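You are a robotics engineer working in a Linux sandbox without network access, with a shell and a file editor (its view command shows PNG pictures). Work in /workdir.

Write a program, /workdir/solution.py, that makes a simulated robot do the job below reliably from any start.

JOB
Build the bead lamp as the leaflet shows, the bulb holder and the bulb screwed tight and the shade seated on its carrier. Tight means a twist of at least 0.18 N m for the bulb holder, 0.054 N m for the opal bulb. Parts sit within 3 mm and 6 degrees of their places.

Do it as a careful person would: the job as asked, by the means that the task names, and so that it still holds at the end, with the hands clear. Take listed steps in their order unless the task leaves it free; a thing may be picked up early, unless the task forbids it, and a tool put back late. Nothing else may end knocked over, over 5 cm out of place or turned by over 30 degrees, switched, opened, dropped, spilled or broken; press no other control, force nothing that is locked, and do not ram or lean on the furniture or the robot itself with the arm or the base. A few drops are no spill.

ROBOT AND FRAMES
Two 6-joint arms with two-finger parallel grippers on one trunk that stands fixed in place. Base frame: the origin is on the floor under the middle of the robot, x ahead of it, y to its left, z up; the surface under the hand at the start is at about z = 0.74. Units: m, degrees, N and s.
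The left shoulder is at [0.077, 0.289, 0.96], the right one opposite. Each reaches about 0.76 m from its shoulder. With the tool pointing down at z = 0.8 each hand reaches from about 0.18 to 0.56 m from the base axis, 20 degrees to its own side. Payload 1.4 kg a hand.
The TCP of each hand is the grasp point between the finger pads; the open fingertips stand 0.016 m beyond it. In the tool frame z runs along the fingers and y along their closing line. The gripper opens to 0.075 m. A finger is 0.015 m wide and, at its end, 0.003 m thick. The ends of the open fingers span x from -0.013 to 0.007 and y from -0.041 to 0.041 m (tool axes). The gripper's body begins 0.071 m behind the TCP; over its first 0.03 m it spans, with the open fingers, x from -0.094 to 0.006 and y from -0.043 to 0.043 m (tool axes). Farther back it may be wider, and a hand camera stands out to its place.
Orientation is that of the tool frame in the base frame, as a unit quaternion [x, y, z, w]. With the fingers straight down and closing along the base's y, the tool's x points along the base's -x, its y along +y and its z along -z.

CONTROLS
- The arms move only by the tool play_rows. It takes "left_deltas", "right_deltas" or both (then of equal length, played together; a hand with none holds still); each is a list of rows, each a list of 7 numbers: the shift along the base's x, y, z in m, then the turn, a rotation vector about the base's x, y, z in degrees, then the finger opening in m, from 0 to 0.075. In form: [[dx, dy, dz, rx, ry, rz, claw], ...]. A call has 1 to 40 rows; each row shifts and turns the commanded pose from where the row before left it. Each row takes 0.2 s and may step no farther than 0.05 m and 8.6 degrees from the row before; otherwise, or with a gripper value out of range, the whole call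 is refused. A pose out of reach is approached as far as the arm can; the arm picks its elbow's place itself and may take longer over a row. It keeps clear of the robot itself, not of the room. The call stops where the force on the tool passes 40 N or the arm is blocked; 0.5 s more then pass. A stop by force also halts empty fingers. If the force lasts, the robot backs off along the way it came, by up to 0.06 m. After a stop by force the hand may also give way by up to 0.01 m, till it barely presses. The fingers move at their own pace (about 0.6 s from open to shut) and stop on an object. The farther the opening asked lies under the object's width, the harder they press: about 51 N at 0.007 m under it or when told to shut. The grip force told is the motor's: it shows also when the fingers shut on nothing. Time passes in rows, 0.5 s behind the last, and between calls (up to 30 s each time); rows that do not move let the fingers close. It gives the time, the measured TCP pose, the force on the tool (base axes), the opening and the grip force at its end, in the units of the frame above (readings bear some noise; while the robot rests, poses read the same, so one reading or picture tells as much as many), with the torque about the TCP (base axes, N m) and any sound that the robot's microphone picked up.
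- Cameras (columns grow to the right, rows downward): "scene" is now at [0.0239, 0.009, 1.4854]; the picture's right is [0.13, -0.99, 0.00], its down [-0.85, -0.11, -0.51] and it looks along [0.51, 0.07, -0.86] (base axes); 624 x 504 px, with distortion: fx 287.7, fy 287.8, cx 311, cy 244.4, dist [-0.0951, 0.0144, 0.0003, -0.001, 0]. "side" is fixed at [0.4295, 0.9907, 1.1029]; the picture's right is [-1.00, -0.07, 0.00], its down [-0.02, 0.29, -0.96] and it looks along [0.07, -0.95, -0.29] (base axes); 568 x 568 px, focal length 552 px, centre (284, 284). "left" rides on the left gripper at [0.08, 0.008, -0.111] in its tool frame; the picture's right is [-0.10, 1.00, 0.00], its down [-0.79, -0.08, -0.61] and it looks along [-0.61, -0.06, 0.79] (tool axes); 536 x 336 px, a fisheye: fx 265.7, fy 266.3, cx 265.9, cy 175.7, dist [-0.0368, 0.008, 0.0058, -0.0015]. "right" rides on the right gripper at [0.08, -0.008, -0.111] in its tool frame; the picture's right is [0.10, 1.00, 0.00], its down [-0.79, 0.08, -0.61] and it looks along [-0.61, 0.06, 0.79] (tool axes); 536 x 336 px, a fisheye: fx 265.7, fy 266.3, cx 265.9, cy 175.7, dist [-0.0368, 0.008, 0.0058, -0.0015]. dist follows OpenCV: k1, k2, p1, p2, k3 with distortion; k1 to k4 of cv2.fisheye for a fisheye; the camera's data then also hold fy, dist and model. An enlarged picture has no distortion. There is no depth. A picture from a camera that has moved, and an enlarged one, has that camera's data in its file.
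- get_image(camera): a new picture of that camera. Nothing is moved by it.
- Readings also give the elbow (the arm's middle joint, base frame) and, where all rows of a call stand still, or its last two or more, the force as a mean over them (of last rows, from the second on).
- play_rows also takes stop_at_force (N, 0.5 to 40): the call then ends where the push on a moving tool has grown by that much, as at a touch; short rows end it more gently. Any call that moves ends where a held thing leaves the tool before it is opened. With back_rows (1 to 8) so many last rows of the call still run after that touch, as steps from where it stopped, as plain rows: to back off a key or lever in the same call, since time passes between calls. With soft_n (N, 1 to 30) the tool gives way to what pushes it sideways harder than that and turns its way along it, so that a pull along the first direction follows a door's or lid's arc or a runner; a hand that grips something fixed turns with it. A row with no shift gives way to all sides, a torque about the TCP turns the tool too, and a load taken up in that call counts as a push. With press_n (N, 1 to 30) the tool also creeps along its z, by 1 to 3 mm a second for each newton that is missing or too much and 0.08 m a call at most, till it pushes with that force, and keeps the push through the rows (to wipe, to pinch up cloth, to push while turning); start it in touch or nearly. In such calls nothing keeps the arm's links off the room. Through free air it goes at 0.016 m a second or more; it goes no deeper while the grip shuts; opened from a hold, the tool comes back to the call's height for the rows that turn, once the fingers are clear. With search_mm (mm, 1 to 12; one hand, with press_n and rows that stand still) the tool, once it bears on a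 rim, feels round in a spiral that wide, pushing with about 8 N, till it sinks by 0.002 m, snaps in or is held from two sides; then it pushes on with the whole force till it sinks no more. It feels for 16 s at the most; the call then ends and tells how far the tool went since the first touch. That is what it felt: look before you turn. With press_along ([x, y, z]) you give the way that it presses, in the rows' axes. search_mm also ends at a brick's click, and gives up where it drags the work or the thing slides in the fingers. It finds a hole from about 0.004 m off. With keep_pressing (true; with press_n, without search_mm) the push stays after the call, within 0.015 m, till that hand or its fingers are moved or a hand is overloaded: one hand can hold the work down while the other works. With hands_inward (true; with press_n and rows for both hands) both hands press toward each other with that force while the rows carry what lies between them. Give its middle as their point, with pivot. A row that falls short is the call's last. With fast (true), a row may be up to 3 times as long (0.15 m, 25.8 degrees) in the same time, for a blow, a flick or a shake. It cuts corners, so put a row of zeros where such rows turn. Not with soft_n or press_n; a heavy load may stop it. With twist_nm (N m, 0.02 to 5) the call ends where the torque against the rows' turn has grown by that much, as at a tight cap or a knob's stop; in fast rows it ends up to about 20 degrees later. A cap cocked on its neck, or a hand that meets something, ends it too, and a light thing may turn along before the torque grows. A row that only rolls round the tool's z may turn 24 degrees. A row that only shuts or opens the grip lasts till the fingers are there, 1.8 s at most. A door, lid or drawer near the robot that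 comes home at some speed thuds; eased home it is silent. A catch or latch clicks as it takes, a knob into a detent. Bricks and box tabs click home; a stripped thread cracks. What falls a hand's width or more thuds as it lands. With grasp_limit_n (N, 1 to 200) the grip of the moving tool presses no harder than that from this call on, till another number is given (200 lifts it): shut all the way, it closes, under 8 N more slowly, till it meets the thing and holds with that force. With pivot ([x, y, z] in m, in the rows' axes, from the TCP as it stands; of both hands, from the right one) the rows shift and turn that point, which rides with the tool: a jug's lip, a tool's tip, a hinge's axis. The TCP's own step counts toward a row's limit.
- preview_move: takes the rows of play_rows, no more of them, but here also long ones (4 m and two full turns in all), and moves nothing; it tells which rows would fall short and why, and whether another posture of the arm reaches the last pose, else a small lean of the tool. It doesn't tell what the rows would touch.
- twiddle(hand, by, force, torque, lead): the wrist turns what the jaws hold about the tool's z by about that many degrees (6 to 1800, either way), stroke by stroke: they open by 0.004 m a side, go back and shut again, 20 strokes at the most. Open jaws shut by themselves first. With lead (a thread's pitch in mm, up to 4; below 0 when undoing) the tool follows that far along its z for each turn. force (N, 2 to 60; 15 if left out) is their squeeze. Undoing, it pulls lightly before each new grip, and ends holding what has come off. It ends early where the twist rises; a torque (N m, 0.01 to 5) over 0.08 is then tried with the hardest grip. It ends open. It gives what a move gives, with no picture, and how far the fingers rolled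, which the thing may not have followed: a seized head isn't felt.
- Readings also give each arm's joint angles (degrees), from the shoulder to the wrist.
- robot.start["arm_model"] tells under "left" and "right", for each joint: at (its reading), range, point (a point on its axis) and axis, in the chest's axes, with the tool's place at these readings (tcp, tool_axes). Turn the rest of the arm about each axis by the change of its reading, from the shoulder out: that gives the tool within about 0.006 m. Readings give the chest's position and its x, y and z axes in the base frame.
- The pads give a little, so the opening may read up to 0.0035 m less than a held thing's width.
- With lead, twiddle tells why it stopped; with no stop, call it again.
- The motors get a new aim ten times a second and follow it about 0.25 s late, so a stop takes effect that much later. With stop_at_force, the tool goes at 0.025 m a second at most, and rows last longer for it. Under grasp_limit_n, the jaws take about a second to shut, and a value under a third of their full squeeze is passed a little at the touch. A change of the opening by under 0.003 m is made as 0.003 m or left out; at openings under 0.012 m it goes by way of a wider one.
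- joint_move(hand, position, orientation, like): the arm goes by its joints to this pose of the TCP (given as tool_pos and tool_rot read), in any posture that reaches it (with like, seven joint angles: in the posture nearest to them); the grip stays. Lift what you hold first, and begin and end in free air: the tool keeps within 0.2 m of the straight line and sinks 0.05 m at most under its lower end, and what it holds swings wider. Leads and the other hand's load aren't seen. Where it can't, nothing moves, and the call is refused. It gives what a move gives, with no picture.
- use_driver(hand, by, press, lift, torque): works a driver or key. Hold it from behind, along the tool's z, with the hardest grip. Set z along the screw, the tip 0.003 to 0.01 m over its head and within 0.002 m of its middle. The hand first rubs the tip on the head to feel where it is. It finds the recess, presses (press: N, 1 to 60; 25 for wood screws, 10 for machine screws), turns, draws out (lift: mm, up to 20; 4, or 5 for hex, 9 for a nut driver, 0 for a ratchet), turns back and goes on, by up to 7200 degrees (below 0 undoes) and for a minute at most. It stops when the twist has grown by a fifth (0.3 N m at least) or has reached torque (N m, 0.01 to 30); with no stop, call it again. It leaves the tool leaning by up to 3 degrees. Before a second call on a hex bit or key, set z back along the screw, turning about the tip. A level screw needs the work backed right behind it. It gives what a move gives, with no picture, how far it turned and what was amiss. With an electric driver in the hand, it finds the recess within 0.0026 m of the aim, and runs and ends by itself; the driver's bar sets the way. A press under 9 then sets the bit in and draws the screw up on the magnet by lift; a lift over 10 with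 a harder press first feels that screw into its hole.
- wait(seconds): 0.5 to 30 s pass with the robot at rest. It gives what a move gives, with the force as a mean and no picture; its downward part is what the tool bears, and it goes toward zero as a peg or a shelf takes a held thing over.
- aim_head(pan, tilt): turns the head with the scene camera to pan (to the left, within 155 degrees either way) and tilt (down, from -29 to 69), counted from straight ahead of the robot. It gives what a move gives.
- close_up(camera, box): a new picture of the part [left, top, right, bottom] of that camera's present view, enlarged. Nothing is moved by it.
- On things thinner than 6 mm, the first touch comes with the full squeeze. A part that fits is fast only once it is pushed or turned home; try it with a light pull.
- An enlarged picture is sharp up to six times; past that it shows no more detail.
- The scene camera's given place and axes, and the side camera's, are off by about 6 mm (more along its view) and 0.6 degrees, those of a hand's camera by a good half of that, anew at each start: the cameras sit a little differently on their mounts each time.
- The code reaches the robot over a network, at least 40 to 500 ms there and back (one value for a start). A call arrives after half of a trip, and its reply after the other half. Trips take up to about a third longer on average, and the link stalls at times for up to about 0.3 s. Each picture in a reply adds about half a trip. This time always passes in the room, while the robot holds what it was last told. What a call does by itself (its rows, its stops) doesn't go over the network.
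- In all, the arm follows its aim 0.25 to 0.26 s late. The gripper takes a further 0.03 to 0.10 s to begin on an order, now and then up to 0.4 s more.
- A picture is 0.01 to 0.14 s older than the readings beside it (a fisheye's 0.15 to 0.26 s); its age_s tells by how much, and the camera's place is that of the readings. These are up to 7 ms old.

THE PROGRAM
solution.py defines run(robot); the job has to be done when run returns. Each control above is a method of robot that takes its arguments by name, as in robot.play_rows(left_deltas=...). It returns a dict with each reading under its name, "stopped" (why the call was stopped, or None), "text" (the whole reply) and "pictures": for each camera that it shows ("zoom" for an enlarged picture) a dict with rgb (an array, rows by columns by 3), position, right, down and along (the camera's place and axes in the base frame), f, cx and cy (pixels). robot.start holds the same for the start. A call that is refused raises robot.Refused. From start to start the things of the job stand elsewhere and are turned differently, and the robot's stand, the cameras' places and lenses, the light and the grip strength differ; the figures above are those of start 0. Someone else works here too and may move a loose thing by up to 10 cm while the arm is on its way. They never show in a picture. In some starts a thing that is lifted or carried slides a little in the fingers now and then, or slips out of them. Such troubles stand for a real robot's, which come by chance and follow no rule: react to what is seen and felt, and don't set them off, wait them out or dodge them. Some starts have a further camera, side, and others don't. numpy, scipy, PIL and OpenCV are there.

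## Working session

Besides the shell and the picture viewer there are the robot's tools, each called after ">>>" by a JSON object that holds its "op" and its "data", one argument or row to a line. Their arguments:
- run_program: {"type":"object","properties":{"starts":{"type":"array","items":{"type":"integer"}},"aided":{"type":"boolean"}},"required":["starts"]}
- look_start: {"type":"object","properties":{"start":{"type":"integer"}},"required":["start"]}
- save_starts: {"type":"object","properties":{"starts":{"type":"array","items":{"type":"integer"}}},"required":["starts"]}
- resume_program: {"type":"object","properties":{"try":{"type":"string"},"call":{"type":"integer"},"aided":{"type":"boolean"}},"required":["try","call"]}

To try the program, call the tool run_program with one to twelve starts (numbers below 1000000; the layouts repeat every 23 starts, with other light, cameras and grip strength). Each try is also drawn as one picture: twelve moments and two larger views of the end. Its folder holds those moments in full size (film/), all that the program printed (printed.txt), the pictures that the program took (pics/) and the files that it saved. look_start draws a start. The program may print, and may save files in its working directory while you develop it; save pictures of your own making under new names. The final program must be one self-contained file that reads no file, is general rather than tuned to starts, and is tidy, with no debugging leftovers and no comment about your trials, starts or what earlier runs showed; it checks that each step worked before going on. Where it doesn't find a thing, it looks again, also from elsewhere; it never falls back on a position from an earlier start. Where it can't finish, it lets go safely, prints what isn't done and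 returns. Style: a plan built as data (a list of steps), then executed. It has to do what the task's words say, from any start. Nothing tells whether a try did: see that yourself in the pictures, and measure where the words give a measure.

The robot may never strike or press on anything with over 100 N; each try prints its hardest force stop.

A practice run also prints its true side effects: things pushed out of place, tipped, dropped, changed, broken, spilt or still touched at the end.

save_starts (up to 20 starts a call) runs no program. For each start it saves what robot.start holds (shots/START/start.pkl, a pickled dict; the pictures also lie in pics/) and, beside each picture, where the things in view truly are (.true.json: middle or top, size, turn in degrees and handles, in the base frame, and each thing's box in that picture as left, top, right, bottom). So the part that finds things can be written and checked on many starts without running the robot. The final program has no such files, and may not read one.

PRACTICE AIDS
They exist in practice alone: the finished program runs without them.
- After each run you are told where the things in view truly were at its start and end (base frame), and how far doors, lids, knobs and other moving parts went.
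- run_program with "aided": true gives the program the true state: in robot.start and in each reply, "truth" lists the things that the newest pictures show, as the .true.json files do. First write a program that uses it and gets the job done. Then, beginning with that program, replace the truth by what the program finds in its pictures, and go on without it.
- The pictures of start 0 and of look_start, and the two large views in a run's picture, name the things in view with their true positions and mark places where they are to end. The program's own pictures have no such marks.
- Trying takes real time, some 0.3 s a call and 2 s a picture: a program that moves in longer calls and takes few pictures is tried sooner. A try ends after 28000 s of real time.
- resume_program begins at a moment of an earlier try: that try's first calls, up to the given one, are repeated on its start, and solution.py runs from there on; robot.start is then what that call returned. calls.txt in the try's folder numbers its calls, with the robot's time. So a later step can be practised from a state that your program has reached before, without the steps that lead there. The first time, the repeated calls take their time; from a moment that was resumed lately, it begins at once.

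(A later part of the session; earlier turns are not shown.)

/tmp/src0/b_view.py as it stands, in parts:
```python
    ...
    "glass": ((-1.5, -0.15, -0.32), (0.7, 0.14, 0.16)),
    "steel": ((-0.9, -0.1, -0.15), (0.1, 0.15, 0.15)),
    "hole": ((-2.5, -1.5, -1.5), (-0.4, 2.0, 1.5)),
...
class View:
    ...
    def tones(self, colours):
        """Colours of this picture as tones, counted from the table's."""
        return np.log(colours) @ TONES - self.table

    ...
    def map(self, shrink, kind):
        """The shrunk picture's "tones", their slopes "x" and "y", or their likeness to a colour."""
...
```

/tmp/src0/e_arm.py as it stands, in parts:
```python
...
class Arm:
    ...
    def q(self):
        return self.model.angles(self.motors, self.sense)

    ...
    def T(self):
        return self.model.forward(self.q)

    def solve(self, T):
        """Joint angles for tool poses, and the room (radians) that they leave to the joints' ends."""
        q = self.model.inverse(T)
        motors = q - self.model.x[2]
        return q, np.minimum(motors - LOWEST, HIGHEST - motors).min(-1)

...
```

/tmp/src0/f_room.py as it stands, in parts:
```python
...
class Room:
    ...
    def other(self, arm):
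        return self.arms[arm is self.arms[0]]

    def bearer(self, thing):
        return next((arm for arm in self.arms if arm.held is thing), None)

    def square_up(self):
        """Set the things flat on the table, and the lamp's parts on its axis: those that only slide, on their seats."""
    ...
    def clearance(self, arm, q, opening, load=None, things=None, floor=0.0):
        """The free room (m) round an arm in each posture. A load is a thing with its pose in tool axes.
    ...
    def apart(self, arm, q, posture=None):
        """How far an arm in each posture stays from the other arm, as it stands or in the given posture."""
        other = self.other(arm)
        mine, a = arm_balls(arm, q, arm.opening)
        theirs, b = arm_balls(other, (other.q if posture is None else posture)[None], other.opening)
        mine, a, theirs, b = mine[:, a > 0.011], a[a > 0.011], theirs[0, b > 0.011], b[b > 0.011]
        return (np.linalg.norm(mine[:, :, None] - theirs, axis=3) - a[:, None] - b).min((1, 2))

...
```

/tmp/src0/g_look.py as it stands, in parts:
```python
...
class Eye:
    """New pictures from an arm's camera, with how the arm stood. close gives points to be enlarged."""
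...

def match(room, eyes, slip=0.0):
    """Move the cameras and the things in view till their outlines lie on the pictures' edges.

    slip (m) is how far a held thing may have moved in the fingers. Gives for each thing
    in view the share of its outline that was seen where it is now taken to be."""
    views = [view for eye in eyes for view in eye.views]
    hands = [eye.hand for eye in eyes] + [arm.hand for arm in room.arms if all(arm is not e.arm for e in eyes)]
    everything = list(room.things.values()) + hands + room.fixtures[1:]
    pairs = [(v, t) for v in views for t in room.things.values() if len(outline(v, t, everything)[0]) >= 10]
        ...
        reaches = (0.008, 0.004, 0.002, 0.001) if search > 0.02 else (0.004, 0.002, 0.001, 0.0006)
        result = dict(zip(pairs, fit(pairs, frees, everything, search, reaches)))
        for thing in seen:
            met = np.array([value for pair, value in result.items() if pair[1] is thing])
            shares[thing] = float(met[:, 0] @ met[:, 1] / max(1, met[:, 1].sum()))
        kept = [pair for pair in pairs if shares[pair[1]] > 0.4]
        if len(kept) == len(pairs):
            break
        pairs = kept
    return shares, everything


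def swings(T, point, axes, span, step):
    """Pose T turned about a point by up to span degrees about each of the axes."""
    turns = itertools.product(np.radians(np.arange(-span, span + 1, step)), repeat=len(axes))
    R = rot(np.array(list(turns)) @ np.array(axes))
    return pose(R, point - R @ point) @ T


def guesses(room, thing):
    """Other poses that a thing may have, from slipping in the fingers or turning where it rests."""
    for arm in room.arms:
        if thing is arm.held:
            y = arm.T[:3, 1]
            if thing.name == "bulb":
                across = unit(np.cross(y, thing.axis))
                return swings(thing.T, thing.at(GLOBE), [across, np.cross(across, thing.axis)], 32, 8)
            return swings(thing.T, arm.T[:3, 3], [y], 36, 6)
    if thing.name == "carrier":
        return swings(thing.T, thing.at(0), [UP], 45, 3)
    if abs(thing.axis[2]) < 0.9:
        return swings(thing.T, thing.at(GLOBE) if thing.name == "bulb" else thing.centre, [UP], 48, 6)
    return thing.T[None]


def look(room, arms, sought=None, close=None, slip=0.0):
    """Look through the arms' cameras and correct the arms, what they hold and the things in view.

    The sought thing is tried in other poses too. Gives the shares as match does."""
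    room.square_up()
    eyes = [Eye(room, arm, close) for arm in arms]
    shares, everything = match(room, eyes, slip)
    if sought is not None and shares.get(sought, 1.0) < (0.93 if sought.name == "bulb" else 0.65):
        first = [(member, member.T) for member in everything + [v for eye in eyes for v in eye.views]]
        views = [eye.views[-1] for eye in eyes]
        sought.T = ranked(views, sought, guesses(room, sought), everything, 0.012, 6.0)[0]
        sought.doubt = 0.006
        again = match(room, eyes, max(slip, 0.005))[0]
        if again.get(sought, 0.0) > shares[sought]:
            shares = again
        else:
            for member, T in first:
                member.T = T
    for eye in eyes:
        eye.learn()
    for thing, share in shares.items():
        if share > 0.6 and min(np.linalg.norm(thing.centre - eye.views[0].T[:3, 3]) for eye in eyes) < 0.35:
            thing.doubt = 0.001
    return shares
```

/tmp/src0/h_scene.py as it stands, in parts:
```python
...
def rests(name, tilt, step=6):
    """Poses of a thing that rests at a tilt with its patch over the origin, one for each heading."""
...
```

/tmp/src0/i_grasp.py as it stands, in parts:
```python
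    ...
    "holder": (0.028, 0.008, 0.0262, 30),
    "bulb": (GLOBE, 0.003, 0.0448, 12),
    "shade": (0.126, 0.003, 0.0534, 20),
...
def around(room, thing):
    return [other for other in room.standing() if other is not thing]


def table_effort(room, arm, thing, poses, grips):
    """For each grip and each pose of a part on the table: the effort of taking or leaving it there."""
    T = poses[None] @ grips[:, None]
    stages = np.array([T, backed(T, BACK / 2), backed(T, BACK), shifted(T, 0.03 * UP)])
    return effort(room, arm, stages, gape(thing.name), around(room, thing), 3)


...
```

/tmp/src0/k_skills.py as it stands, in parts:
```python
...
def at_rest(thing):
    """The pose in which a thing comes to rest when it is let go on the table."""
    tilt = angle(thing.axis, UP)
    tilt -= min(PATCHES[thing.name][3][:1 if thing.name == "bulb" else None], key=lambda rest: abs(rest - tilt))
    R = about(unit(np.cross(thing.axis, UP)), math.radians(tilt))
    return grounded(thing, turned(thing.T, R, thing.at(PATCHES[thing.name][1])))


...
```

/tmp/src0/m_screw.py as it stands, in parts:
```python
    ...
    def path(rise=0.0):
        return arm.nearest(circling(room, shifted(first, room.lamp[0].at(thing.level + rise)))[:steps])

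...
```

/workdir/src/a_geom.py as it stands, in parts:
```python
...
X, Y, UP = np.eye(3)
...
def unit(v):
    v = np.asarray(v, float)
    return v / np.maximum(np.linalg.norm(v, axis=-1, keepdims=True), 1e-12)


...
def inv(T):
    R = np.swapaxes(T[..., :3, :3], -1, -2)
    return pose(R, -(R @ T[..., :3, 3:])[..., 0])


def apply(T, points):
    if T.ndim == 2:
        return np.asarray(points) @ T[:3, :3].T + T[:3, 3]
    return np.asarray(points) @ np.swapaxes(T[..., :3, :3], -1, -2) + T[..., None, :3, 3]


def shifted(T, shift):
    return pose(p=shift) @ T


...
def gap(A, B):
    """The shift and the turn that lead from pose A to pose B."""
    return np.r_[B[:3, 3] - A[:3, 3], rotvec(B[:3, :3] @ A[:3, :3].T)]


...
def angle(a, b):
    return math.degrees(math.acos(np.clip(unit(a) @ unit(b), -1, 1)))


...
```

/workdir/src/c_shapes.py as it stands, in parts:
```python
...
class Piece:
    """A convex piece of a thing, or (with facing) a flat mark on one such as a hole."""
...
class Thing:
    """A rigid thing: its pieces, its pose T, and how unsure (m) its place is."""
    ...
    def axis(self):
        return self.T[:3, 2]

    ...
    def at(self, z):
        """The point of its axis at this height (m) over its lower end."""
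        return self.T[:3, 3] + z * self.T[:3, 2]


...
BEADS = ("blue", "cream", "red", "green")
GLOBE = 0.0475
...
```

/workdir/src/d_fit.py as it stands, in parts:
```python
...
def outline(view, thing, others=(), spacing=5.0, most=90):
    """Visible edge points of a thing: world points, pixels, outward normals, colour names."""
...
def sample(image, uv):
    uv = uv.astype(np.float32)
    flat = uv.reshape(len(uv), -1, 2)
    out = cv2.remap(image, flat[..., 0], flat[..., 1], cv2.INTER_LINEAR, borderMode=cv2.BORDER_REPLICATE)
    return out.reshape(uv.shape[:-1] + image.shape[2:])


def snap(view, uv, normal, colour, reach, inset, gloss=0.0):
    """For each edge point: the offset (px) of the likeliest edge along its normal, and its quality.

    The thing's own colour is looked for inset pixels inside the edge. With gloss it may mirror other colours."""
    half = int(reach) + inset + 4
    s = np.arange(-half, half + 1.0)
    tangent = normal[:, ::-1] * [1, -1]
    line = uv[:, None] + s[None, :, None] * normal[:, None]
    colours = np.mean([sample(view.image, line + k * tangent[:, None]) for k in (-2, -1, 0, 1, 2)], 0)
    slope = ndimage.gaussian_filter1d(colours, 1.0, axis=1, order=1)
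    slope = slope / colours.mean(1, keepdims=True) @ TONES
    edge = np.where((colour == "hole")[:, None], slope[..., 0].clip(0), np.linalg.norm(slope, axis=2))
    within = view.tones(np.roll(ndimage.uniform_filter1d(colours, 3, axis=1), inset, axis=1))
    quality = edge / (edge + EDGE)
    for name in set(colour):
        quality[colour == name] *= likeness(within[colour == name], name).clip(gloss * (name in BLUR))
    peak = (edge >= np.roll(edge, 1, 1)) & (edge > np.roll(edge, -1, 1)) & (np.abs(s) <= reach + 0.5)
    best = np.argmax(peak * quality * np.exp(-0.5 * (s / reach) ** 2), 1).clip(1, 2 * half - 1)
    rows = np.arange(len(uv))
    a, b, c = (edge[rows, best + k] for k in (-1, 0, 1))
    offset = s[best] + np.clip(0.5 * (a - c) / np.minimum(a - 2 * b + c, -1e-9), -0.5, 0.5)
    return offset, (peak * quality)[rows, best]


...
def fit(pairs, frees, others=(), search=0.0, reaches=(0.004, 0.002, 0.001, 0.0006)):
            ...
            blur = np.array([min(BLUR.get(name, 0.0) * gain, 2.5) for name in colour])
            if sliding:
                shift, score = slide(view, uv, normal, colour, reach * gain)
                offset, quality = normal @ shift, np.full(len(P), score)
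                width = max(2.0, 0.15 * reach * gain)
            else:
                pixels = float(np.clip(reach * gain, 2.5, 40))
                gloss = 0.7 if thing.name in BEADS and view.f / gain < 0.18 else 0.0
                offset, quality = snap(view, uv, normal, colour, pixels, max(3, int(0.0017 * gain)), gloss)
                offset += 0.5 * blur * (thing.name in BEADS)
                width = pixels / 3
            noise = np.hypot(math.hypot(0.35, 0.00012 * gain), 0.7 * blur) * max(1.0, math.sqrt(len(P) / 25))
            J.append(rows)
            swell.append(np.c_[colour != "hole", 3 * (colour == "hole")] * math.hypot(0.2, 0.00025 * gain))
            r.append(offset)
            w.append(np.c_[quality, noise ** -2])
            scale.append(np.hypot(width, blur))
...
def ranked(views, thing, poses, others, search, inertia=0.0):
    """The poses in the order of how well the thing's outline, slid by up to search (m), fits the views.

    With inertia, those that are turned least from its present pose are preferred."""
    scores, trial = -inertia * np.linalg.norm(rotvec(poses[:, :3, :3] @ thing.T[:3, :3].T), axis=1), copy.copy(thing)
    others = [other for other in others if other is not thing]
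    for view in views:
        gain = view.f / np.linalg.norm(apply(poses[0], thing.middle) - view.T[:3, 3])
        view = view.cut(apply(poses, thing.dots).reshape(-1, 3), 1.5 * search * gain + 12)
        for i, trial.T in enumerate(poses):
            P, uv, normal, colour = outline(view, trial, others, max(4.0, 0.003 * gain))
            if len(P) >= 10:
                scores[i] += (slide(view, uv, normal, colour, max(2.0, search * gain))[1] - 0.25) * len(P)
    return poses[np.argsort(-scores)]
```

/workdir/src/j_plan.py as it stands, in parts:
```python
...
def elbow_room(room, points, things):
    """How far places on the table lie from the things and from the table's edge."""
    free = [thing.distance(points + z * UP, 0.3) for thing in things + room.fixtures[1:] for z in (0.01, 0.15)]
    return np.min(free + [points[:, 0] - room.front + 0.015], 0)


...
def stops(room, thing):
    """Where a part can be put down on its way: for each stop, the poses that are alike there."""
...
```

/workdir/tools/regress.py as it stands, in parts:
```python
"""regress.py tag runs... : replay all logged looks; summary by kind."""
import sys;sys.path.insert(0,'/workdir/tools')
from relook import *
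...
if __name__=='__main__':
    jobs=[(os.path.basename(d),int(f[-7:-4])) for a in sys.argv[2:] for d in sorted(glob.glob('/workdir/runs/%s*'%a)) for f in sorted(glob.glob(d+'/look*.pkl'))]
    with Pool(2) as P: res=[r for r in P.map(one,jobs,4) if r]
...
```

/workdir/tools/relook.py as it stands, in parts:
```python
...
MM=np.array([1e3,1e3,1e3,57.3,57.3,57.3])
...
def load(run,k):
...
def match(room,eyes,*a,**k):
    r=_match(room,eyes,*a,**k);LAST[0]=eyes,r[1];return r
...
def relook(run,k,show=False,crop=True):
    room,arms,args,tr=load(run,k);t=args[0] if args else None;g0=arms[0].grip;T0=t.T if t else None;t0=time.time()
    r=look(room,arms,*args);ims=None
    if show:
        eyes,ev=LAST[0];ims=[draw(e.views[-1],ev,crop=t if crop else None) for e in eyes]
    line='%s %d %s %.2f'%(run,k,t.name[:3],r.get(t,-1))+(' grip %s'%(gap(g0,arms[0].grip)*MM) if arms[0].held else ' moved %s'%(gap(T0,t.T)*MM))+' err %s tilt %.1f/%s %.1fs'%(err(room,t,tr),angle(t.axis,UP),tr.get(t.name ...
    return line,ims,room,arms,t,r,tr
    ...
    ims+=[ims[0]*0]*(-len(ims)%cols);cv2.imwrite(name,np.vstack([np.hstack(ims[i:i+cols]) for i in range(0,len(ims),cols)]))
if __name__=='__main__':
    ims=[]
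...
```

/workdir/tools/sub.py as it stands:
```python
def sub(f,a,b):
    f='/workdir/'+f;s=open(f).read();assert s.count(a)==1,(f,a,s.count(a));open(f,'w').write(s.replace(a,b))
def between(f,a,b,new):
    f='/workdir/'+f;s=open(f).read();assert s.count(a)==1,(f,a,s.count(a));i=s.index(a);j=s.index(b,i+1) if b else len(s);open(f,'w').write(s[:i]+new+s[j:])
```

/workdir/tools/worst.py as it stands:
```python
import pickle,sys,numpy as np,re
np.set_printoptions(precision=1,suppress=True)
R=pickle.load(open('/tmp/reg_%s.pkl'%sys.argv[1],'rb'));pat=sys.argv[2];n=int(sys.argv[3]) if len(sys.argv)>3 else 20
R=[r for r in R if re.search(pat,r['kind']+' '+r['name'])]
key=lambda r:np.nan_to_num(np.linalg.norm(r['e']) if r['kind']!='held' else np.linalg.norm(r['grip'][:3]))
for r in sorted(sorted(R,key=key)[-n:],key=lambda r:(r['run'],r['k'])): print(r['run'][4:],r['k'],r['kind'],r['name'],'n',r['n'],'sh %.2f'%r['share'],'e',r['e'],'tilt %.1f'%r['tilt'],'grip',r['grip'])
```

View /workdir/view/a.png

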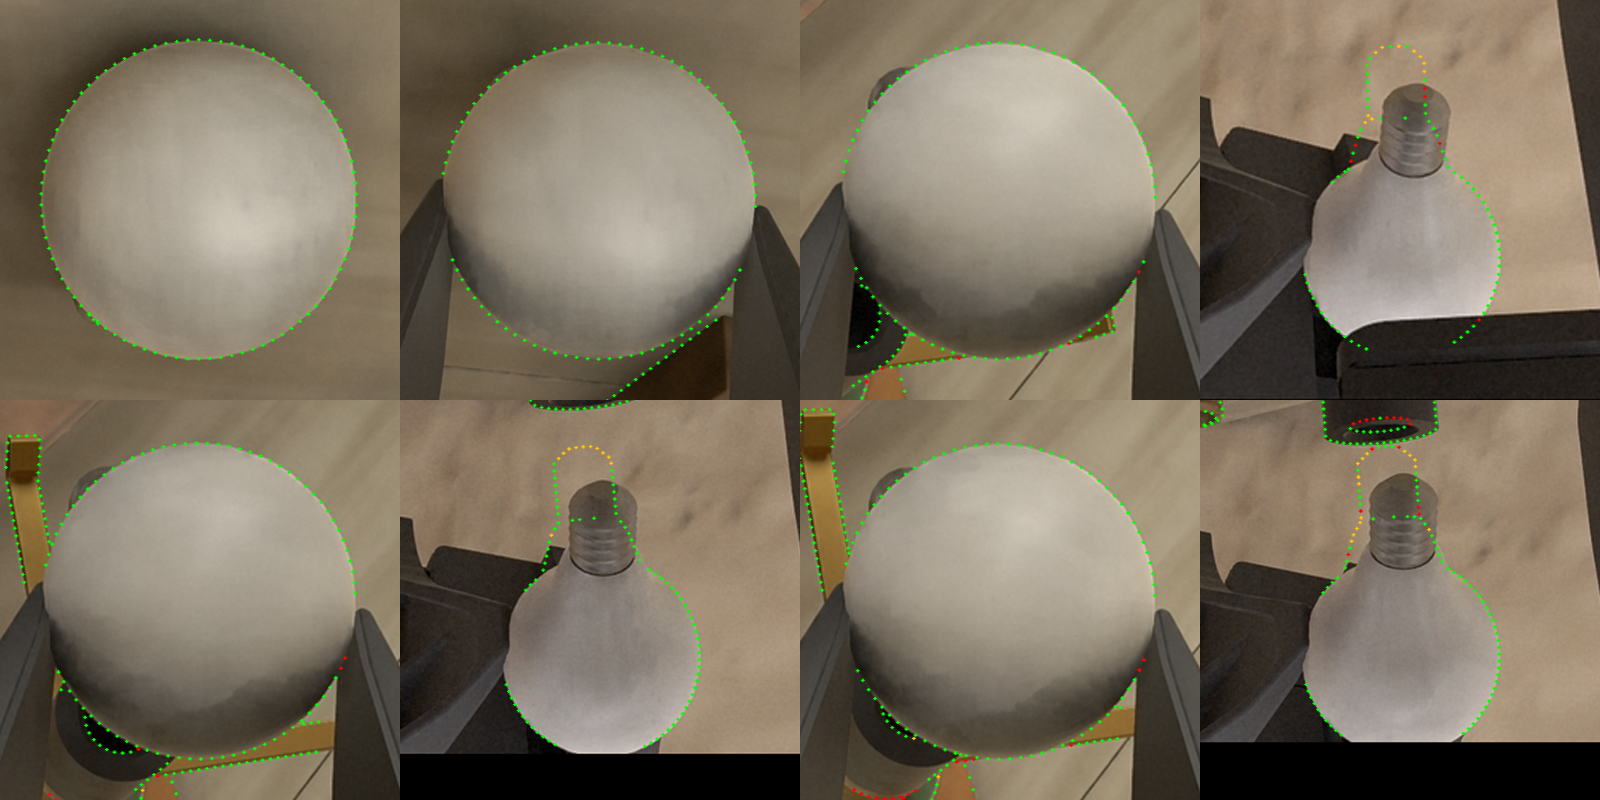

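```bash
cd /workdir; cat > /tmp/cap.py <<'E'
import sys;sys.path.insert(0,'/workdir/tools')
from relook import *
import relook as RL
from multiprocessing import Pool
def one(job):
    run,k=job
    room,arms,args,tr=load(run,k)
    if not args or args[0].name!='bulb' or arms[0].held is not args[0]: return
    t=args[0];room.square_up();eyes=[Eye(room,a,args[1] if len(args)>1 else None) for a in arms]
    sh,ev=RL.match(room,eyes,*args[2:])
    s='%s %d lev %.0f sh %.2f tilt %.0f/%s'%(run,k,1e3*t.level,sh.get(t,-1),angle(t.axis,UP),tr['bulb'].get('tilt'))
    for e in eyes:
        v=e.views[-1];P,uv,nr,col=outline(v,t,ev);m=col=='steel'
        if m.sum()<8: s+=' | -';continue
        gain=v.f/np.linalg.norm(P.mean(0)-v.T[:3,3]);o,q=snap(v,uv,nr,col,max(2.5,0.0008*gain),max(3,int(0.0017*gain)))
        ins=v.tones(sample(v.image,uv[m]-nr[m]*0.002*gain));out=v.tones(sample(v.image,uv[m]+nr[m]*0.002*gain))
        s+=' | n%d q %.2f >.5 %.2f in %s diff %.2f'%(m.sum(),q[m].mean(),(q[m]>0.5).mean(),np.median(ins,0).round(2).tolist().__repr__().replace('0000','')[:60] if 0 else ' '.join('%.2f'%x for x in np.median(ins,0)),np.median(np.linalg.norm(ins-out,axis=1)))
    return s
if __name__=='__main__':
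    jobs=[(os.path.basename(d),int(f[-7:-4])) for d in sorted(glob.glob('/workdir/runs/02[56]*')) for f in sorted(glob.glob(d+'/look*.pkl'))]
    with Pool(2) as P: print('\n'.join(r for r in P.map(one,jobs,4) if r))
E
time python3 /tmp/cap.py
```

```text
026_start1 67 lev 63 sh 0.95 tilt 106/103 | -
026_start1 68 lev 232 sh 0.86 tilt 7/7 | - | n23 q 0.72 >.5 0.91 in -0.59 0.07 0.10 diff 0.19
026_start1 69 lev 209 sh 0.84 tilt 5/1 | - | n29 q 0.58 >.5 0.76 in -0.63 0.11 0.09 diff 0.49
026_start1 70 lev 207 sh 0.81 tilt 1/5 | - | n31 q 0.66 >.5 0.81 in -0.73 0.10 0.09 diff 0.49
026_start1 71 lev 209 sh 0.88 tilt 1/5 | - | n30 q 0.78 >.5 1.00 in -0.69 0.10 0.12 diff 0.45
026_start1 72 lev 207 sh 0.88 tilt 0/5 | - | n31 q 0.69 >.5 0.87 in -0.68 0.10 0.12 diff 0.49
026_start1 73 lev 197 sh 0.84 tilt 1/4 | - | n12 q 0.57 >.5 0.75 in -0.79 0.12 0.13 diff 0.57
026_start10 85 lev 26 sh 0.94 tilt 65/29 | -
026_start10 86 lev 232 sh 0.74 tilt 4/43 | - | n22 q 0.35 >.5 0.27 in 0.01 0.07 0.06 diff 0.09
026_start10 87 lev 217 sh 0.78 tilt 1/45 | - | n25 q 0.39 >.5 0.20 in 0.02 0.06 0.06 diff 0.10
026_start10 88 lev 209 sh 0.78 tilt 1/44 | - | n27 q 0.39 >.5 0.30 in -0.04 0.08 0.06 diff 0.12
026_start10 89 lev 207 sh 0.80 tilt 1/56 | - | n27 q 0.56 >.5 0.44 in -0.03 0.08 0.06 diff 0.09
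026_start10 90 lev 193 sh 0.89 tilt 3/55 | - | -
026_start10 94 lev 33 sh 0.81 tilt 71/70 | -
026_start10 95 lev 235 sh 0.88 tilt 5/1 | - | n23 q 0.93 >.5 1.00 in -0.49 0.07 0.10 diff 1.25
026_start10 96 lev 216 sh 0.89 tilt 2/5 | - | n28 q 0.91 >.5 0.96 in -0.58 0.07 0.12 diff 1.36
026_start10 97 lev 206 sh 0.85 tilt 1/5 | - | n29 q 0.87 >.5 1.00 in -0.78 0.09 0.15 diff 0.55
026_start10 98 lev 209 sh 0.88 tilt 0/4 | - | n29 q 0.89 >.5 1.00 in -0.74 0.10 0.14 diff 0.54
026_start10 99 lev 208 sh 0.88 tilt 1/4 | - | n29 q 0.90 >.5 1.00 in -0.72 0.07 0.14 diff 0.74
026_start10 100 lev 208 sh 0.84 tilt 1/4 | - | n29 q 0.88 >.5 1.00 in -0.75 0.07 0.14 diff 0.51
026_start10 101 lev 203 sh 0.89 tilt 3/5 | - | n24 q 0.82 >.5 0.92 in -0.69 0.08 0.11 diff 0.59
026_start10 102 lev 196 sh 0.90 tilt 3/3 | - | n13 q 0.78 >.5 0.85 in -0.69 0.09 0.13 diff 0.52
026_start25 99 lev 37 sh 0.85 tilt 71/71 | n44 q 0.76 >.5 1.00 in -0.32 0.01 0.03 diff 0.25
026_start25 100 lev 45 sh 0.88 tilt 70/70 | n44 q 0.80 >.5 1.00 in -0.56 0.06 0.10 diff 0.55
026_start25 104 lev 41 sh 0.84 tilt 69/71 | n32 q 0.79 >.5 1.00 in -0.51 0.08 0.04 diff 0.38
026_start25 105 lev 228 sh 0.91 tilt 8/8 | n32 q 0.81 >.5 1.00 in -0.58 0.12 0.11 diff 0.44 | n24 q 0.89 >.5 1.00 in -0.49 0.12 0.13 diff 0.95
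026_start25 106 lev 218 sh 0.89 tilt 0/0 | n29 q 0.83 >.5 1.00 in -0.70 0.13 0.13 diff 0.56 | n26 q 0.87 >.5 1.00 in -0.51 0.12 0.13 diff 0.95
026_start25 107 lev 208 sh 0.82 tilt 0/0 | n29 q 0.66 >.5 0.76 in -0.81 0.12 0.11 diff 0.64 | n28 q 0.66 >.5 0.71 in -0.53 0.12 0.13 diff 0.96
026_start25 108 lev 196 sh 0.89 tilt 0/0 | n9 q 0.85 >.5 1.00 in -0.81 0.11 0.09 diff 0.65 | n12 q 0.82 >.5 1.00 in -0.58 0.09 0.04 diff 0.92
026_start3 70 lev 37 sh 0.81 tilt 70/70 | n37 q 0.49 >.5 0.49 in -0.21 0.00 0.00 diff 0.09
026_start3 71 lev 232 sh 0.92 tilt 0/1 | n21 q 0.78 >.5 1.00 in -0.53 0.03 0.04 diff 0.37 | n21 q 0.85 >.5 1.00 in -0.50 0.07 0.08 diff 0.62
026_start3 72 lev 216 sh 0.90 tilt 1/1 | n22 q 0.79 >.5 1.00 in -0.46 0.04 0.01 diff 0.42 | n25 q 0.78 >.5 0.96 in -0.50 0.06 0.11 diff 0.61
026_start3 73 lev 208 sh 0.80 tilt 1/1 | n23 q 0.61 >.5 0.78 in -0.51 0.01 -0.05 diff 0.38 | n28 q 0.57 >.5 0.71 in -0.56 0.08 0.07 diff 0.49
026_start3 74 lev 197 sh 0.82 tilt 0/0 | n9 q 0.75 >.5 1.00 in -0.56 0.03 -0.02 diff 0.38 | n11 q 0.73 >.5 0.82 in -0.53 0.11 0.11 diff 0.52
026_start30 80 lev 43 sh 0.89 tilt 71/70 | -
026_start30 81 lev 229 sh 0.96 tilt 2/3 | - | n25 q 0.84 >.5 1.00 in -0.46 0.08 0.09 diff 0.49
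026_start30 82 lev 212 sh 0.92 tilt 1/4 | - | n30 q 0.83 >.5 1.00 in -0.56 0.08 0.08 diff 0.48
026_start30 83 lev 208 sh 0.92 tilt 0/4 | - | n30 q 0.78 >.5 1.00 in -0.66 0.08 0.06 diff 0.45
026_start30 84 lev 195 sh 0.95 tilt 1/0 | - | n11 q 0.82 >.5 1.00 in -0.78 0.07 0.06 diff 0.75
026_start36 3 lev 41 sh 0.92 tilt 69/70 | -
026_start36 4 lev 39 sh 0.89 tilt 69/74 | -
026_start4 90 lev 35 sh 0.83 tilt 71/71 | n46 q 0.79 >.5 1.00 in -0.67 0.11 0.18 diff 0.43
026_start4 91 lev 45 sh 0.91 tilt 70/71 | n47 q 0.82 >.5 1.00 in -0.52 0.08 0.11 diff 0.44
026_start4 95 lev 43 sh 0.88 tilt 70/71 | n30 q 0.76 >.5 1.00 in -0.36 0.03 -0.01 diff 0.32
026_start4 96 lev 228 sh 0.86 tilt 0/1 | n24 q 0.79 >.5 0.96 in -0.41 0.07 0.03 diff 0.35 | n26 q 0.85 >.5 1.00 in -0.47 0.09 0.10 diff 0.85
026_start4 97 lev 216 sh 0.88 tilt 1/1 | n24 q 0.77 >.5 0.92 in -0.45 0.05 -0.02 diff 0.37 | n28 q 0.81 >.5 0.93 in -0.50 0.11 0.13 diff 0.96
026_start4 98 lev 208 sh 0.83 tilt 1/1 | n25 q 0.69 >.5 0.88 in -0.43 0.04 -0.02 diff 0.40 | n30 q 0.65 >.5 0.77 in -0.52 0.12 0.07 diff 0.77
026_start4 99 lev 197 sh 0.88 tilt 0/0 | n9 q 0.81 >.5 1.00 in -0.44 0.05 -0.00 diff 0.42 | n11 q 0.81 >.5 1.00 in -0.50 0.11 0.09 diff 0.88
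026_start44 95 lev 44 sh 0.91 tilt 70/71 | n29 q 0.78 >.5 1.00 in -0.38 0.05 0.01 diff 0.35
026_start44 96 lev 230 sh 0.83 tilt 1/1 | n33 q 0.82 >.5 1.00 in -0.65 0.12 0.18 diff 0.94 | n22 q 0.70 >.5 0.91 in -0.23 0.01 -0.02 diff 0.26
026_start44 97 lev 215 sh 0.83 tilt 1/1 | n33 q 0.67 >.5 0.82 in -0.67 0.13 0.16 diff 0.93 | n23 q 0.70 >.5 0.91 in -0.20 0.00 -0.06 diff 0.30
026_start44 98 lev 207 sh 0.78 tilt 0/0 | n33 q 0.61 >.5 0.76 in -0.67 0.10 0.08 diff 0.58 | n24 q 0.59 >.5 0.79 in -0.19 -0.04 -0.09 diff 0.45
026_start44 99 lev 196 sh 0.77 tilt 0/0 | n11 q 0.78 >.5 1.00 in -0.60 0.11 0.13 diff 0.81 | n8 q 0.79 >.5 1.00 in -0.26 -0.02 -0.09 diff 0.75
real	0m26.665s
user	0m49.984s
sys	0m1.721s
```

```bash
cd /workdir; cat > /tmp/e6.py <<'E'
import sys;sys.path.insert(0,'tools')
from sub import *
sub('src/b_view.py','"steel": ((-0.9, -0.1, -0.15), (0.1, 0.15, 0.15)),','"steel": ((-1.0, -0.1, -0.15), (-0.33, 0.15, 0.17)),')
sub('src/d_fit.py','others = [other for other in others if other is not thing]','others = [other for other in others if other.name != thing.name]')
sub('src/g_look.py','''def match(room, eyes, slip=0.0):''','''def with_cap(share, views, bulb, others):
    """The bulb's share, with its cap counting for half where that is in view: the globe fits at any turn."""
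    met = []
    for view in views:
        _, uv, normal, colour = outline(view, bulb, others)
        cap, gain = colour == "steel", view.f / np.linalg.norm(bulb.at(0) - view.T[:3, 3])
        if cap.any():
            met += list(snap(view, uv[cap], normal[cap], colour[cap], max(2.5, 0.001 * gain), gain)[1] > 0.3)
    return share if len(met) < 12 else (share + np.mean(met)) / 2


def match(room, eyes, slip=0.0):''')
sub('src/d_fit.py','def snap(view, uv, normal, colour, reach, inset, gloss=0.0):','def snap(view, uv, normal, colour, reach, gain, gloss=0.0):')
sub('src/d_fit.py','''    The thing's own colour is looked for inset pixels inside the edge. With gloss it may mirror other colours."""
''','''    gain is the picture's scale (px per m) there. The thing's own colour
    is looked for just inside the edge; with gloss it may mirror others."""
    inset = max(3, int(0.0017 * gain))
''')
sub('src/d_fit.py','pixels, max(3, int(0.0017 * gain)), gloss)','pixels, gain, gloss)')
sub('tools/relook.py','max(3,int(0.0017*gain)))','gain,0.7*(t.name in BEADS))')
sub('src/g_look.py','''        pairs = kept
    return shares, everything
''','''        pairs = kept
    for thing in shares:
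        if thing.name == "bulb":
            shares[thing] = with_cap(shares[thing], views, thing, everything)
    return shares, everything
''')
between('src/g_look.py','def guesses(room, thing):','def look(','''def guess(room, views, thing, others):
    """The likeliest other pose of a thing, from slipping in the fingers or turning where it rests."""
    arm, search, poses = room.bearer(thing), 0.012, thing.T[None]
    if arm is not None and thing.name == "bulb":
        across = unit(np.cross(arm.T[:3, 1], thing.axis))
        poses = swings(thing.T, thing.at(GLOBE), [across, np.cross(across, thing.axis)], 64, 8)
        globe, *stem = thing.pieces
        thing, search = Thing("bulb", [Piece(globe.hull.points, None)] + stem, thing.T), 0.004
    elif arm is not None:
        poses = swings(thing.T, arm.T[:3, 3], [arm.T[:3, 1]], 36, 6)
    elif thing.name == "carrier":
        poses = swings(thing.T, thing.at(0), [UP], 45, 3)
    elif abs(thing.axis[2]) < 0.9:
        poses = swings(thing.T, thing.at(GLOBE) if thing.name == "bulb" else thing.centre, [UP], 48, 6)
    return ranked(views, thing, poses, others, search, 6.0)[0]


''')
sub('src/g_look.py','''        views = [eye.views[-1] for eye in eyes]
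        sought.T = ranked(views, sought, guesses(room, sought), everything, 0.012, 6.0)[0]
        sought.doubt = 0.006
''','''        sought.T, sought.doubt = guess(room, [eye.views[-1] for eye in eyes], sought, everything), 0.006
''')
sub('src/g_look.py','(0.93 if sought.name == "bulb" else 0.65)','(0.8 if sought.name == "bulb" else 0.65)')
sub('src/i_grasp.py','(GLOBE, 0.003, 0.0448, 12)','(GLOBE, 0.003, 0.0448, 18)')
E
python3 /tmp/e6.py;  rm -f view/a.png; python3 tools/relook.py 026_start10:86,87,88,89; ONLY='bulb' python3 tools/regress.py c 026 025; python3 tools/worst.py c 'over' 8
```

```text
026_start10 86 bul 0.92 grip [30.9 -4.  17.8 -0.1 43.4  9.9] err [-0.9  0.  -0.4] tilt 43.3/43 3.6s
026_start10 87 bul 0.93 grip [32.  -7.5 15.6  3.  42.9 14.2] err [-0.8  0.2  0. ] tilt 45.1/45 3.7s
026_start10 88 bul 0.96 grip [31.6 -6.9 15.6  2.3 42.2 13.8] err [-1.2  0.2  0.8] tilt 44.3/44 3.5s
026_start10 89 bul 0.62 grip [ 0.1  0.5 -0.2  1.   0.  -1.2] err [ 8.9 -4.7 -4.4] tilt 0.9/56 4.7s
table bulb  n 25 share 49/79/90 xy 6.8/8.5/12.4 z +1.2 1.2/1.4/1.4 tilt 0.2/1.1/1.3 grip 0.0/0.0/0.0 cpu 0.3
held  bulb  n 14 share 81/86/92 xy 6.5/8.1/12.4 z +0.7 0.9/1.3/6.9 tilt 0.8/4.7/35.7 grip 1.4/4.2/16.0 cpu 0.3
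over  bulb  n 39 share 62/82/93 xy 0.8/2.1/10.1 z +0.2 0.4/1.1/4.4 tilt 0.6/4.2/55.1 grip 0.7/6.4/36.4 cpu 1.2
on    bulb  n  8 share 32/73/91 xy 0.3/107.1/355.8 z +1.4 1.4/65.4/213.4 tilt 0.3/21.5/70.0 grip 0.0/0.0/0.0 cpu 1.4
screw bulb  n 64 share 71/77/90 xy 0.4/1.0/1.2 z +0.3 0.5/1.0/1.5 tilt 0.7/1.6/2.1 grip 0.0/0.0/0.0 cpu 0.7
start10 89 over bulb n 2 sh 0.62 e [ 8.9 -4.7 -4.4] tilt -55.1 grip [ 0.1  0.5 -0.2  1.   0.  -1.2]
start10 90 over bulb n 2 sh 0.89 e [ 8.6 -4.6 -4.3] tilt -52.0 grip [ 0.6  1.9 -0.2  0.8  0.7 -3.1]
start10 95 over bulb n 2 sh 0.94 e [-0.6  2.4  0.2] tilt 3.8 grip [ 1.9 -3.4 -0.5  4.2  1.4  0.7]
start10 96 over bulb n 2 sh 0.93 e [-0.8  1.7  0.3] tilt -3.2 grip [ 1.3  0.7  0.6 -1.4  1.2  0.8]
start10 97 over bulb n 2 sh 0.93 e [-1.   2.1  0.4] tilt -3.7 grip [-0.4  1.   0.2 -1.3 -0.6 -0.1]
start10 99 over bulb n 2 sh 0.94 e [-0.5  1.6 -0.6] tilt -3.1 grip [ 0.   0.2  0.2 -0.3  0.1  0.2]
start10 100 over bulb n 2 sh 0.93 e [-1.1  1.8 -0.3] tilt -3.1 grip [-0.1  1.   0.5 -1.2  0.1 -0.4]
start10 101 over bulb n 2 sh 0.92 e [-0.7  1.7 -0.4] tilt -1.8 grip [-3.4 -0.1 -1.6  0.9 -3.7 -2. ]
```

```bash
cd /workdir; for d in runs/02[56]_*; do r=$(basename $d); if grep -q "SAVED shade" $d/log.txt; then echo == $r; sed -n '/SAVED shade/,$p' $d/log.txt | grep -E "^look|TROUBLE|seen_on" | grep -E "\| sha|TROUB|seen" | sed -E 's/^(look[0-9]+) .* sha([0-9]+) .*\|/\1 s\2/; s/ yaw.*//; s/, /,/g' | cut -c1-110 | head -12; fi; done
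```

```text
== 025_start5
look83 s74 sha off [-0.2,2.2] lev 283.5 tilt 2.6 ERR [-3.6,-6.5,1.5] tilt 5
look84 s80 sha off [1.7,3.9] lev 271.0 tilt 2.1 ERR [-3.5,-5.3,-0.0] tilt 3
look85 s74 sha off [-1.0,-2.2] lev 224.4 tilt 2.0 ERR [-3.9,-6.1,0.3] tilt 0
look86 s69 sha off [1.5,7.5] lev 180.2 tilt 2.0 ERR [1.0,0.2,0.1] tilt 2
look87 s76 sha off [2.0,0.6] lev 168.7 tilt 0.5 ERR [1.0,0.0,-0.4] tilt 1
look88 s74 sha off [1.2,-0.5] lev 168.8 tilt 0.1 ERR [0.1,0.5,0.7] tilt 0
look89 s79 sha off [1.4,-0.3] lev 149.4 tilt 0.1 ERR [0.3,0.8,0.4] tilt 0
>> seen_on_lamp   shade
look90 s88 sha off [1.4,-0.5] lev 149.5 tilt 0.4 ERR [0.2,0.8,0.5] tilt 0
== 025_start9
look102 s77 sha off [-0.8,-0.3] lev 287.8 tilt 0.7 ERR [1.2,-0.1,-0.2] tilt 1
look103 s89 sha off [0.1,0.2] lev 270.7 tilt 0.4 ERR [0.6,0.2,0.7] tilt 0
look104 s84 sha off [-2.2,0.7] lev 226.4 tilt 0.1 ERR [0.8,-0.2,0.3] tilt 0
look105 s79 sha off [-0.9,1.7] lev 183.0 tilt 0.2 ERR [0.0,-0.1,-0.1] tilt 0
look106 s79 sha off [0.6,0.6] lev 164.4 tilt 0.8 ERR [0.2,0.9,0.3] tilt 1
look107 s82 sha off [-1.3,-0.6] lev 149.3 tilt 0.1 ERR [0.7,0.5,0.2] tilt 0
>> seen_on_lamp   shade
look108 s93 sha off [-1.2,-0.8] lev 149.3 tilt 0.2 ERR [0.6,0.1,0.2] tilt 0
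== 026_start1
look86 s67 sha off [-0.5,0.8] lev 285.8 tilt 0.4 ERR [4.1,1.7,0.7] tilt 1
look87 s78 sha off [-2.6,-3.3] lev 269.6 tilt 0.5 ERR [0.5,0.2,0.4] tilt 1
look88 s80 sha off [-1.0,0.1] lev 228.2 tilt 0.5 ERR [0.4,0.8,0.0] tilt 1
look89 s78 sha off [0.2,-0.2] lev 183.3 tilt 0.2 ERR [0.4,-0.2,0.2] tilt 1
look90 s82 sha off [0.1,-0.1] lev 167.8 tilt 0.1 ERR [0.2,-0.0,-0.3] tilt 0
look91 s78 sha off [1.6,1.1] lev 149.2 tilt 0.4 ERR [0.2,0.1,0.1] tilt 0
>> seen_on_lamp   shade
look92 s84 sha off [1.7,0.9] lev 149.4 tilt 0.5 ERR [0.2,0.2,0.2] tilt 0
== 026_start10
look115 s69 sha off [-4.3,-2.4] lev 282.0 tilt 1.5 ERR [-0.6,0.9,-0.9] tilt 3
look116 s60 sha off [-3.8,0.6] lev 268.8 tilt 1.2 ERR [-1.7,0.5,-0.3] tilt 2
look117 s82 sha off [0.0,0.9] lev 227.6 tilt 0.1 ERR [-0.5,1.6,0.5] tilt 0
look118 s86 sha off [-0.6,-2.1] lev 183.3 tilt 0.3 ERR [-0.4,-0.1,0.2] tilt 0
look119 s84 sha off [-0.7,0.4] lev 166.4 tilt 0.2 ERR [0.4,-0.8,0.3] tilt 0
look120 s83 sha off [-0.5,1.1] lev 149.5 tilt 0.4 ERR [0.2,-0.2,0.4] tilt 1
>> seen_on_lamp   shade
look121 s88 sha off [-0.4,0.6] lev 148.8 tilt 0.0 ERR [0.5,-1.2,-0.7] tilt 0
== 026_start25
look121 s83 sha off [-1.3,-4.3] lev 284.3 tilt 0.4 ERR [2.0,1.9,0.3] tilt 1
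look122 s78 sha off [-0.9,0.8] lev 269.0 tilt 0.2 ERR [3.1,0.6,-1.1] tilt 1
look123 s82 sha off [0.1,2.1] lev 228.2 tilt 0.2 ERR [3.0,0.8,-0.9] tilt 1
look124 s84 sha off [-0.3,1.3] lev 186.3 tilt 0.6 ERR [1.1,0.9,0.1] tilt 1
look125 s82 sha off [-1.0,-0.1] lev 164.8 tilt 0.5 ERR [0.4,1.4,0.5] tilt 0
look126 s85 sha off [-1.1,-0.4] lev 149.5 tilt 0.6 ERR [0.4,0.2,0.3] tilt 0
>> seen_on_lamp   shade
look127 s90 sha off [-1.4,-0.3] lev 149.3 tilt 0.5 ERR [0.3,0.2,0.1] tilt 0
== 026_start3
look89 s70 sha off [-1.3,-0.2] lev 283.7 tilt 0.1 ERR [-4.2,-6.2,-3.4] tilt 3
look90 s64 sha off [1.8,1.2] lev 269.0 tilt 1.3 ERR [-2.4,-5.6,-2.1] tilt 3
look91 s73 sha off [-0.7,3.4] lev 229.5 tilt 0.9 ERR [-2.0,-3.6,0.5] tilt 2
look92 s73 sha off [6.1,2.1] lev 185.0 tilt 1.5 ERR [0.6,-0.6,0.9] tilt 1
look93 s75 sha off [1.1,0.7] lev 167.2 tilt 0.3 ERR [0.7,-0.4,0.1] tilt 0
look94 s74 sha off [0.8,0.6] lev 148.9 tilt 0.1 ERR [0.8,-1.2,-0.2] tilt 0
>> seen_on_lamp   shade
look95 s85 sha off [0.6,1.2] lev 149.4 tilt 0.2 ERR [0.6,-0.5,0.3] tilt 0
== 026_start30
look100 s77 sha off [-3.6,4.7] lev 281.3 tilt 0.6 ERR [1.4,-0.9,-0.8] tilt 1
look101 s71 sha off [-1.0,1.1] lev 269.9 tilt 0.6 ERR [1.6,-0.4,-0.2] tilt 1
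look102 s81 sha off [-2.1,-1.0] lev 226.9 tilt 0.5 ERR [0.3,-0.6,0.9] tilt 1
look103 s71 sha off [1.9,-0.0] lev 183.4 tilt 0.0 ERR [1.0,-1.0,0.3] tilt 0
look104 s79 sha off [0.7,-0.0] lev 167.8 tilt 0.9 ERR [0.7,-0.1,0.6] tilt 1
look105 s78 sha off [2.1,-1.7] lev 149.5 tilt 0.1 ERR [1.1,0.4,0.4] tilt 0
>> seen_on_lamp   shade
look106 s92 sha off [1.8,-2.5] lev 149.9 tilt 0.5 ERR [0.2,-0.3,0.8] tilt 0
TROUBLE t=1012 the shade sits askew @ cover
TROUBLE t=1028 the shade is not where it was @ cover>hover>fetch>take
TROUBLE t=1046 the shade is not where it was @ cover>hover>fetch>take
== 026_start4
look115 s72 sha off [-0.5,1.9] lev 281.7 tilt 1.7 ERR [-0.7,1.7,0.7] tilt 2
look116 s81 sha off [-1.8,-2.1] lev 266.2 tilt 0.8 ERR [-1.4,1.7,0.1] tilt 1
look117 s82 sha off [-2.5,2.0] lev 228.1 tilt 0.6 ERR [-0.0,-0.5,0.1] tilt 1
look118 s82 sha off [-0.5,-0.0] lev 183.6 tilt 0.2 ERR [-0.6,0.1,0.5] tilt 0
look119 s80 sha off [0.6,0.3] lev 167.7 tilt 0.4 ERR [-0.8,0.1,0.6] tilt 0
look120 s77 sha off [1.2,1.7] lev 149.7 tilt 0.3 ERR [-0.4,-0.3,-0.4] tilt 1
>> seen_on_lamp   shade
look121 s87 sha off [1.6,1.4] lev 149.3 tilt 0.4 ERR [-0.9,0.5,0.1] tilt 0
== 026_start44
look112 s89 sha off [-0.1,1.0] lev 275.4 tilt 1.3 ERR [0.4,0.7,0.5] tilt 1
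look113 s93 sha off [2.6,-0.3] lev 270.5 tilt 0.7 ERR [0.9,0.9,-0.4] tilt 1
look114 s94 sha off [-3.9,-1.1] lev 224.9 tilt 0.7 ERR [0.9,-0.9,-0.0] tilt 1
look115 s89 sha off [-1.2,-2.3] lev 182.1 tilt 0.5 ERR [0.9,-0.8,0.1] tilt 1
look116 s84 sha off [-0.4,-0.3] lev 166.1 tilt 0.2 ERR [0.5,-0.5,0.0] tilt 0
look117 s82 sha off [-0.1,0.3] lev 148.7 tilt 0.1 ERR [0.9,-0.9,-0.4] tilt 0
>> seen_on_lamp   shade
look118 s81 sha off [-0.3,0.4] lev 149.0 tilt 0.2 ERR [-0.4,-0.7,-0.0] tilt 0
```

```bash
cd /workdir; sed -n '/SAVED green/,$p' runs/026_start36/log.txt | grep -v "miss \[" | grep -vE "^  #.*play" | cut -c1-230 | head -30; cat > /tmp/t5.py <<'E'
import sys;sys.path.insert(0,'/workdir/tools')
from relook import *
np.set_printoptions(precision=3)
room,arms,args,tr=load('026_start36',72)
arm=[a for a in room.arms if a.held][0];thing=arm.held
print(arm.side,np.degrees(arm.q).round(),thing.centre,gap(np.eye(4),arm.grip)*MM)
for n,t in room.things.items(): print(n,t.centre)
below = at_rest(thing)
free = elbow_room(room, apply(below, thing.dots), around(room, thing)).min()
poses = np.vstack([below[None]] * int(free > 0.01) + stops(room, thing))
c=table_effort(room, arm, thing, poses, inv(arm.grip)[None]);print(free,c.min(),np.isfinite(c).sum())
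P=poses[c.argmin()];q=arm.solve(shifted(P @ inv(arm.grip), 0.035 * UP))[0];print(P[:3,3],np.degrees(q).round())
print(room.clearance(arm,np.array([arm.q,q]),arm.opening,(thing,arm.grip)),room.apart(arm,np.array([arm.q,q])),np.degrees(room.other(arm).q).round())
E
python3 /tmp/t5.py
```

```text
SAVED green 347
>> rake  green shade
>> take  right shade  
look62 r [0.3, -1.1, -0.7, 0.1, 0.1, -0.3] gre80 blo88 sha91   0.2s | red off [-0.0, 0.0] lev 93.0 tilt 0.0 ERR [1.0, 0.0, 0.5] tilt 0 yaw -42.0/-19.0 ft 0
look63 r [-0.5, -0.4, -0.8, 0.0, 0.1, -0.1] blo82 sha84   0.1s | red off [-0.0, 0.0] lev 93.0 tilt 0.0 ERR [1.0, 0.0, 0.5] tilt 0 yaw -42.0/-19.0 ft 0
look64 r [0.0, -0.2, 0.0, -0.0, -0.0, -0.0] blo70 sha78 grip [-1.9, -0.1, 1.7, -0.1, -0.4, 0.1]  0.1s 
look65 r [0.0, 0.0, 0.0, 0.0, 0.0, 0.0] sha71 grip [-0.2, 0.0, 0.2, -0.0, 0.2, -0.0]  0.1s 
>> put_down  right 
look66 r [0.0, 0.0, 0.0, 0.0, 0.0, 0.0] sha57 grip [-1.3, -0.1, 2.9, 0.0, -1.0, -0.0]  0.3s 
look67 r [-0.0, 0.2, 0.4, 0.1, 0.0, 0.0] car14 sha87  {'sha': [-0.2, -2.6, -0.0]} 0.2s | red off [-0.0, 0.0] lev 93.0 tilt 0.0 ERR [1.0, 0.0, 0.5] tilt 0 yaw -42.0/-19.0 ft 0
SURVEY 2 front 0.302 {'foot': [0.384, -0.106, 0.825, 0], 'shade': [0.443, 0.239, 0.806, 0], 'blue': [0.384, -0.106, 0.781, 0], 'red': [0.384, -0.106, 0.848, 0], 'block': [0.572, -0.176, 0.751, 0], 'cream': [0.384, -0.106, 0.817, 0
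>> take  left green  
look68 l [-0.1, 0.2, -0.7, -0.1, 0.1, 0.2] foo93 cre92 bul74 blu33 red100 gre79 blo94  {'bul': [1.5, 2.2, -0.1]} 0.5s | red off [-0.1, -0.0] lev 93.2 tilt 0.0 ERR [0.9, -0.0, 0.6] tilt 0 yaw -42.0/-19.0 ft 0
look69 l [0.4, 0.6, -0.0, 0.0, -0.1, 0.0] blo97 bul70 gre80 foo85   0.2s | red off [-0.0, 0.0] lev 93.1 tilt 0.0 ERR [1.0, 0.0, 0.5] tilt 0 yaw -42.0/-19.0 ft 0
look70 l [0.1, 0.6, -0.3, 0.1, -0.0, 0.0] blo92 bul78 gre66 foo95 grip [4.2, 1.3, -8.7, -0.6, -4.5, 0.3]  0.3s 
>> call_watcher  left  
look71 l [-0.7, -0.2, -0.3, 0.0, 0.1, -0.1] r [0.7, 0.5, 0.8, 0.2, -0.2, -0.1] bul91 foo85 cre89 sha91 hol77 blu70 car10 red95 gre42 blo98 grip [-4.5, -0.2, 5.5, -0.0, -1.2, 0.1] {'foo': [-0.8, -0.9, 0.1], 'bul': [-0.0, -4.2, -0.4
look72 l [-0.1, -0.1, -0.0, 0.0, 0.0, 0.0] r [-0.1, 0.1, -0.1, -0.0, 0.0, -0.0] bul89 foo85 cre95 sha91 hol80 blu73 car10 red97 gre38 blo96 grip [0.0, -0.3, 0.0, 0.1, 0.0, -0.0] {'bul': [1.2, -1.8, 0.1]} 2.9s | gre off [-0.7, -6.9
TROUBLE t=547 the green doesn't show in the fingers @ thread>hover>see_over_lamp>see_held
>> recover 
>> free_hand  right
>> free_hand  left
>> put_down  left 
TROUBLE t=556 the left arm has no clear way @ recover>free_hand>put_down>travel
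>> recover 
>> free_hand  right
>> free_hand  left
>> put_down  left 
TROUBLE t=558 the left arm has no clear way @ recover>free_hand>put_down>travel
STEP green False t=558 dt=97 real=764 cpu=138
left [-53.  38. -26.  46.  -5.   6.] [ 0.383 -0.113  0.947] [   9.416    0.267   13.271   -0.171 -149.038    0.134]
foot [ 0.384 -0.107  0.825]
shade [0.444 0.239 0.806]
blue [ 0.384 -0.107  0.781]
red [ 0.383 -0.107  0.848]
block [ 0.572 -0.177  0.751]
cream [ 0.383 -0.107  0.817]
holder [0.374 0.063 0.754]
carrier [0.5   0.477 0.748]
green [ 0.383 -0.113  0.947]
bulb [ 0.459 -0.271  0.758]
-0.011765219277720673 inf 0
[ 0.382 -0.38   0.74 ] [-69.  85. -76.  71.  28. -66.]
[ 0.024 -0.012] [ 0.059 -0.014] [ 33. -35.  43.  49.  -1.   3.]
```

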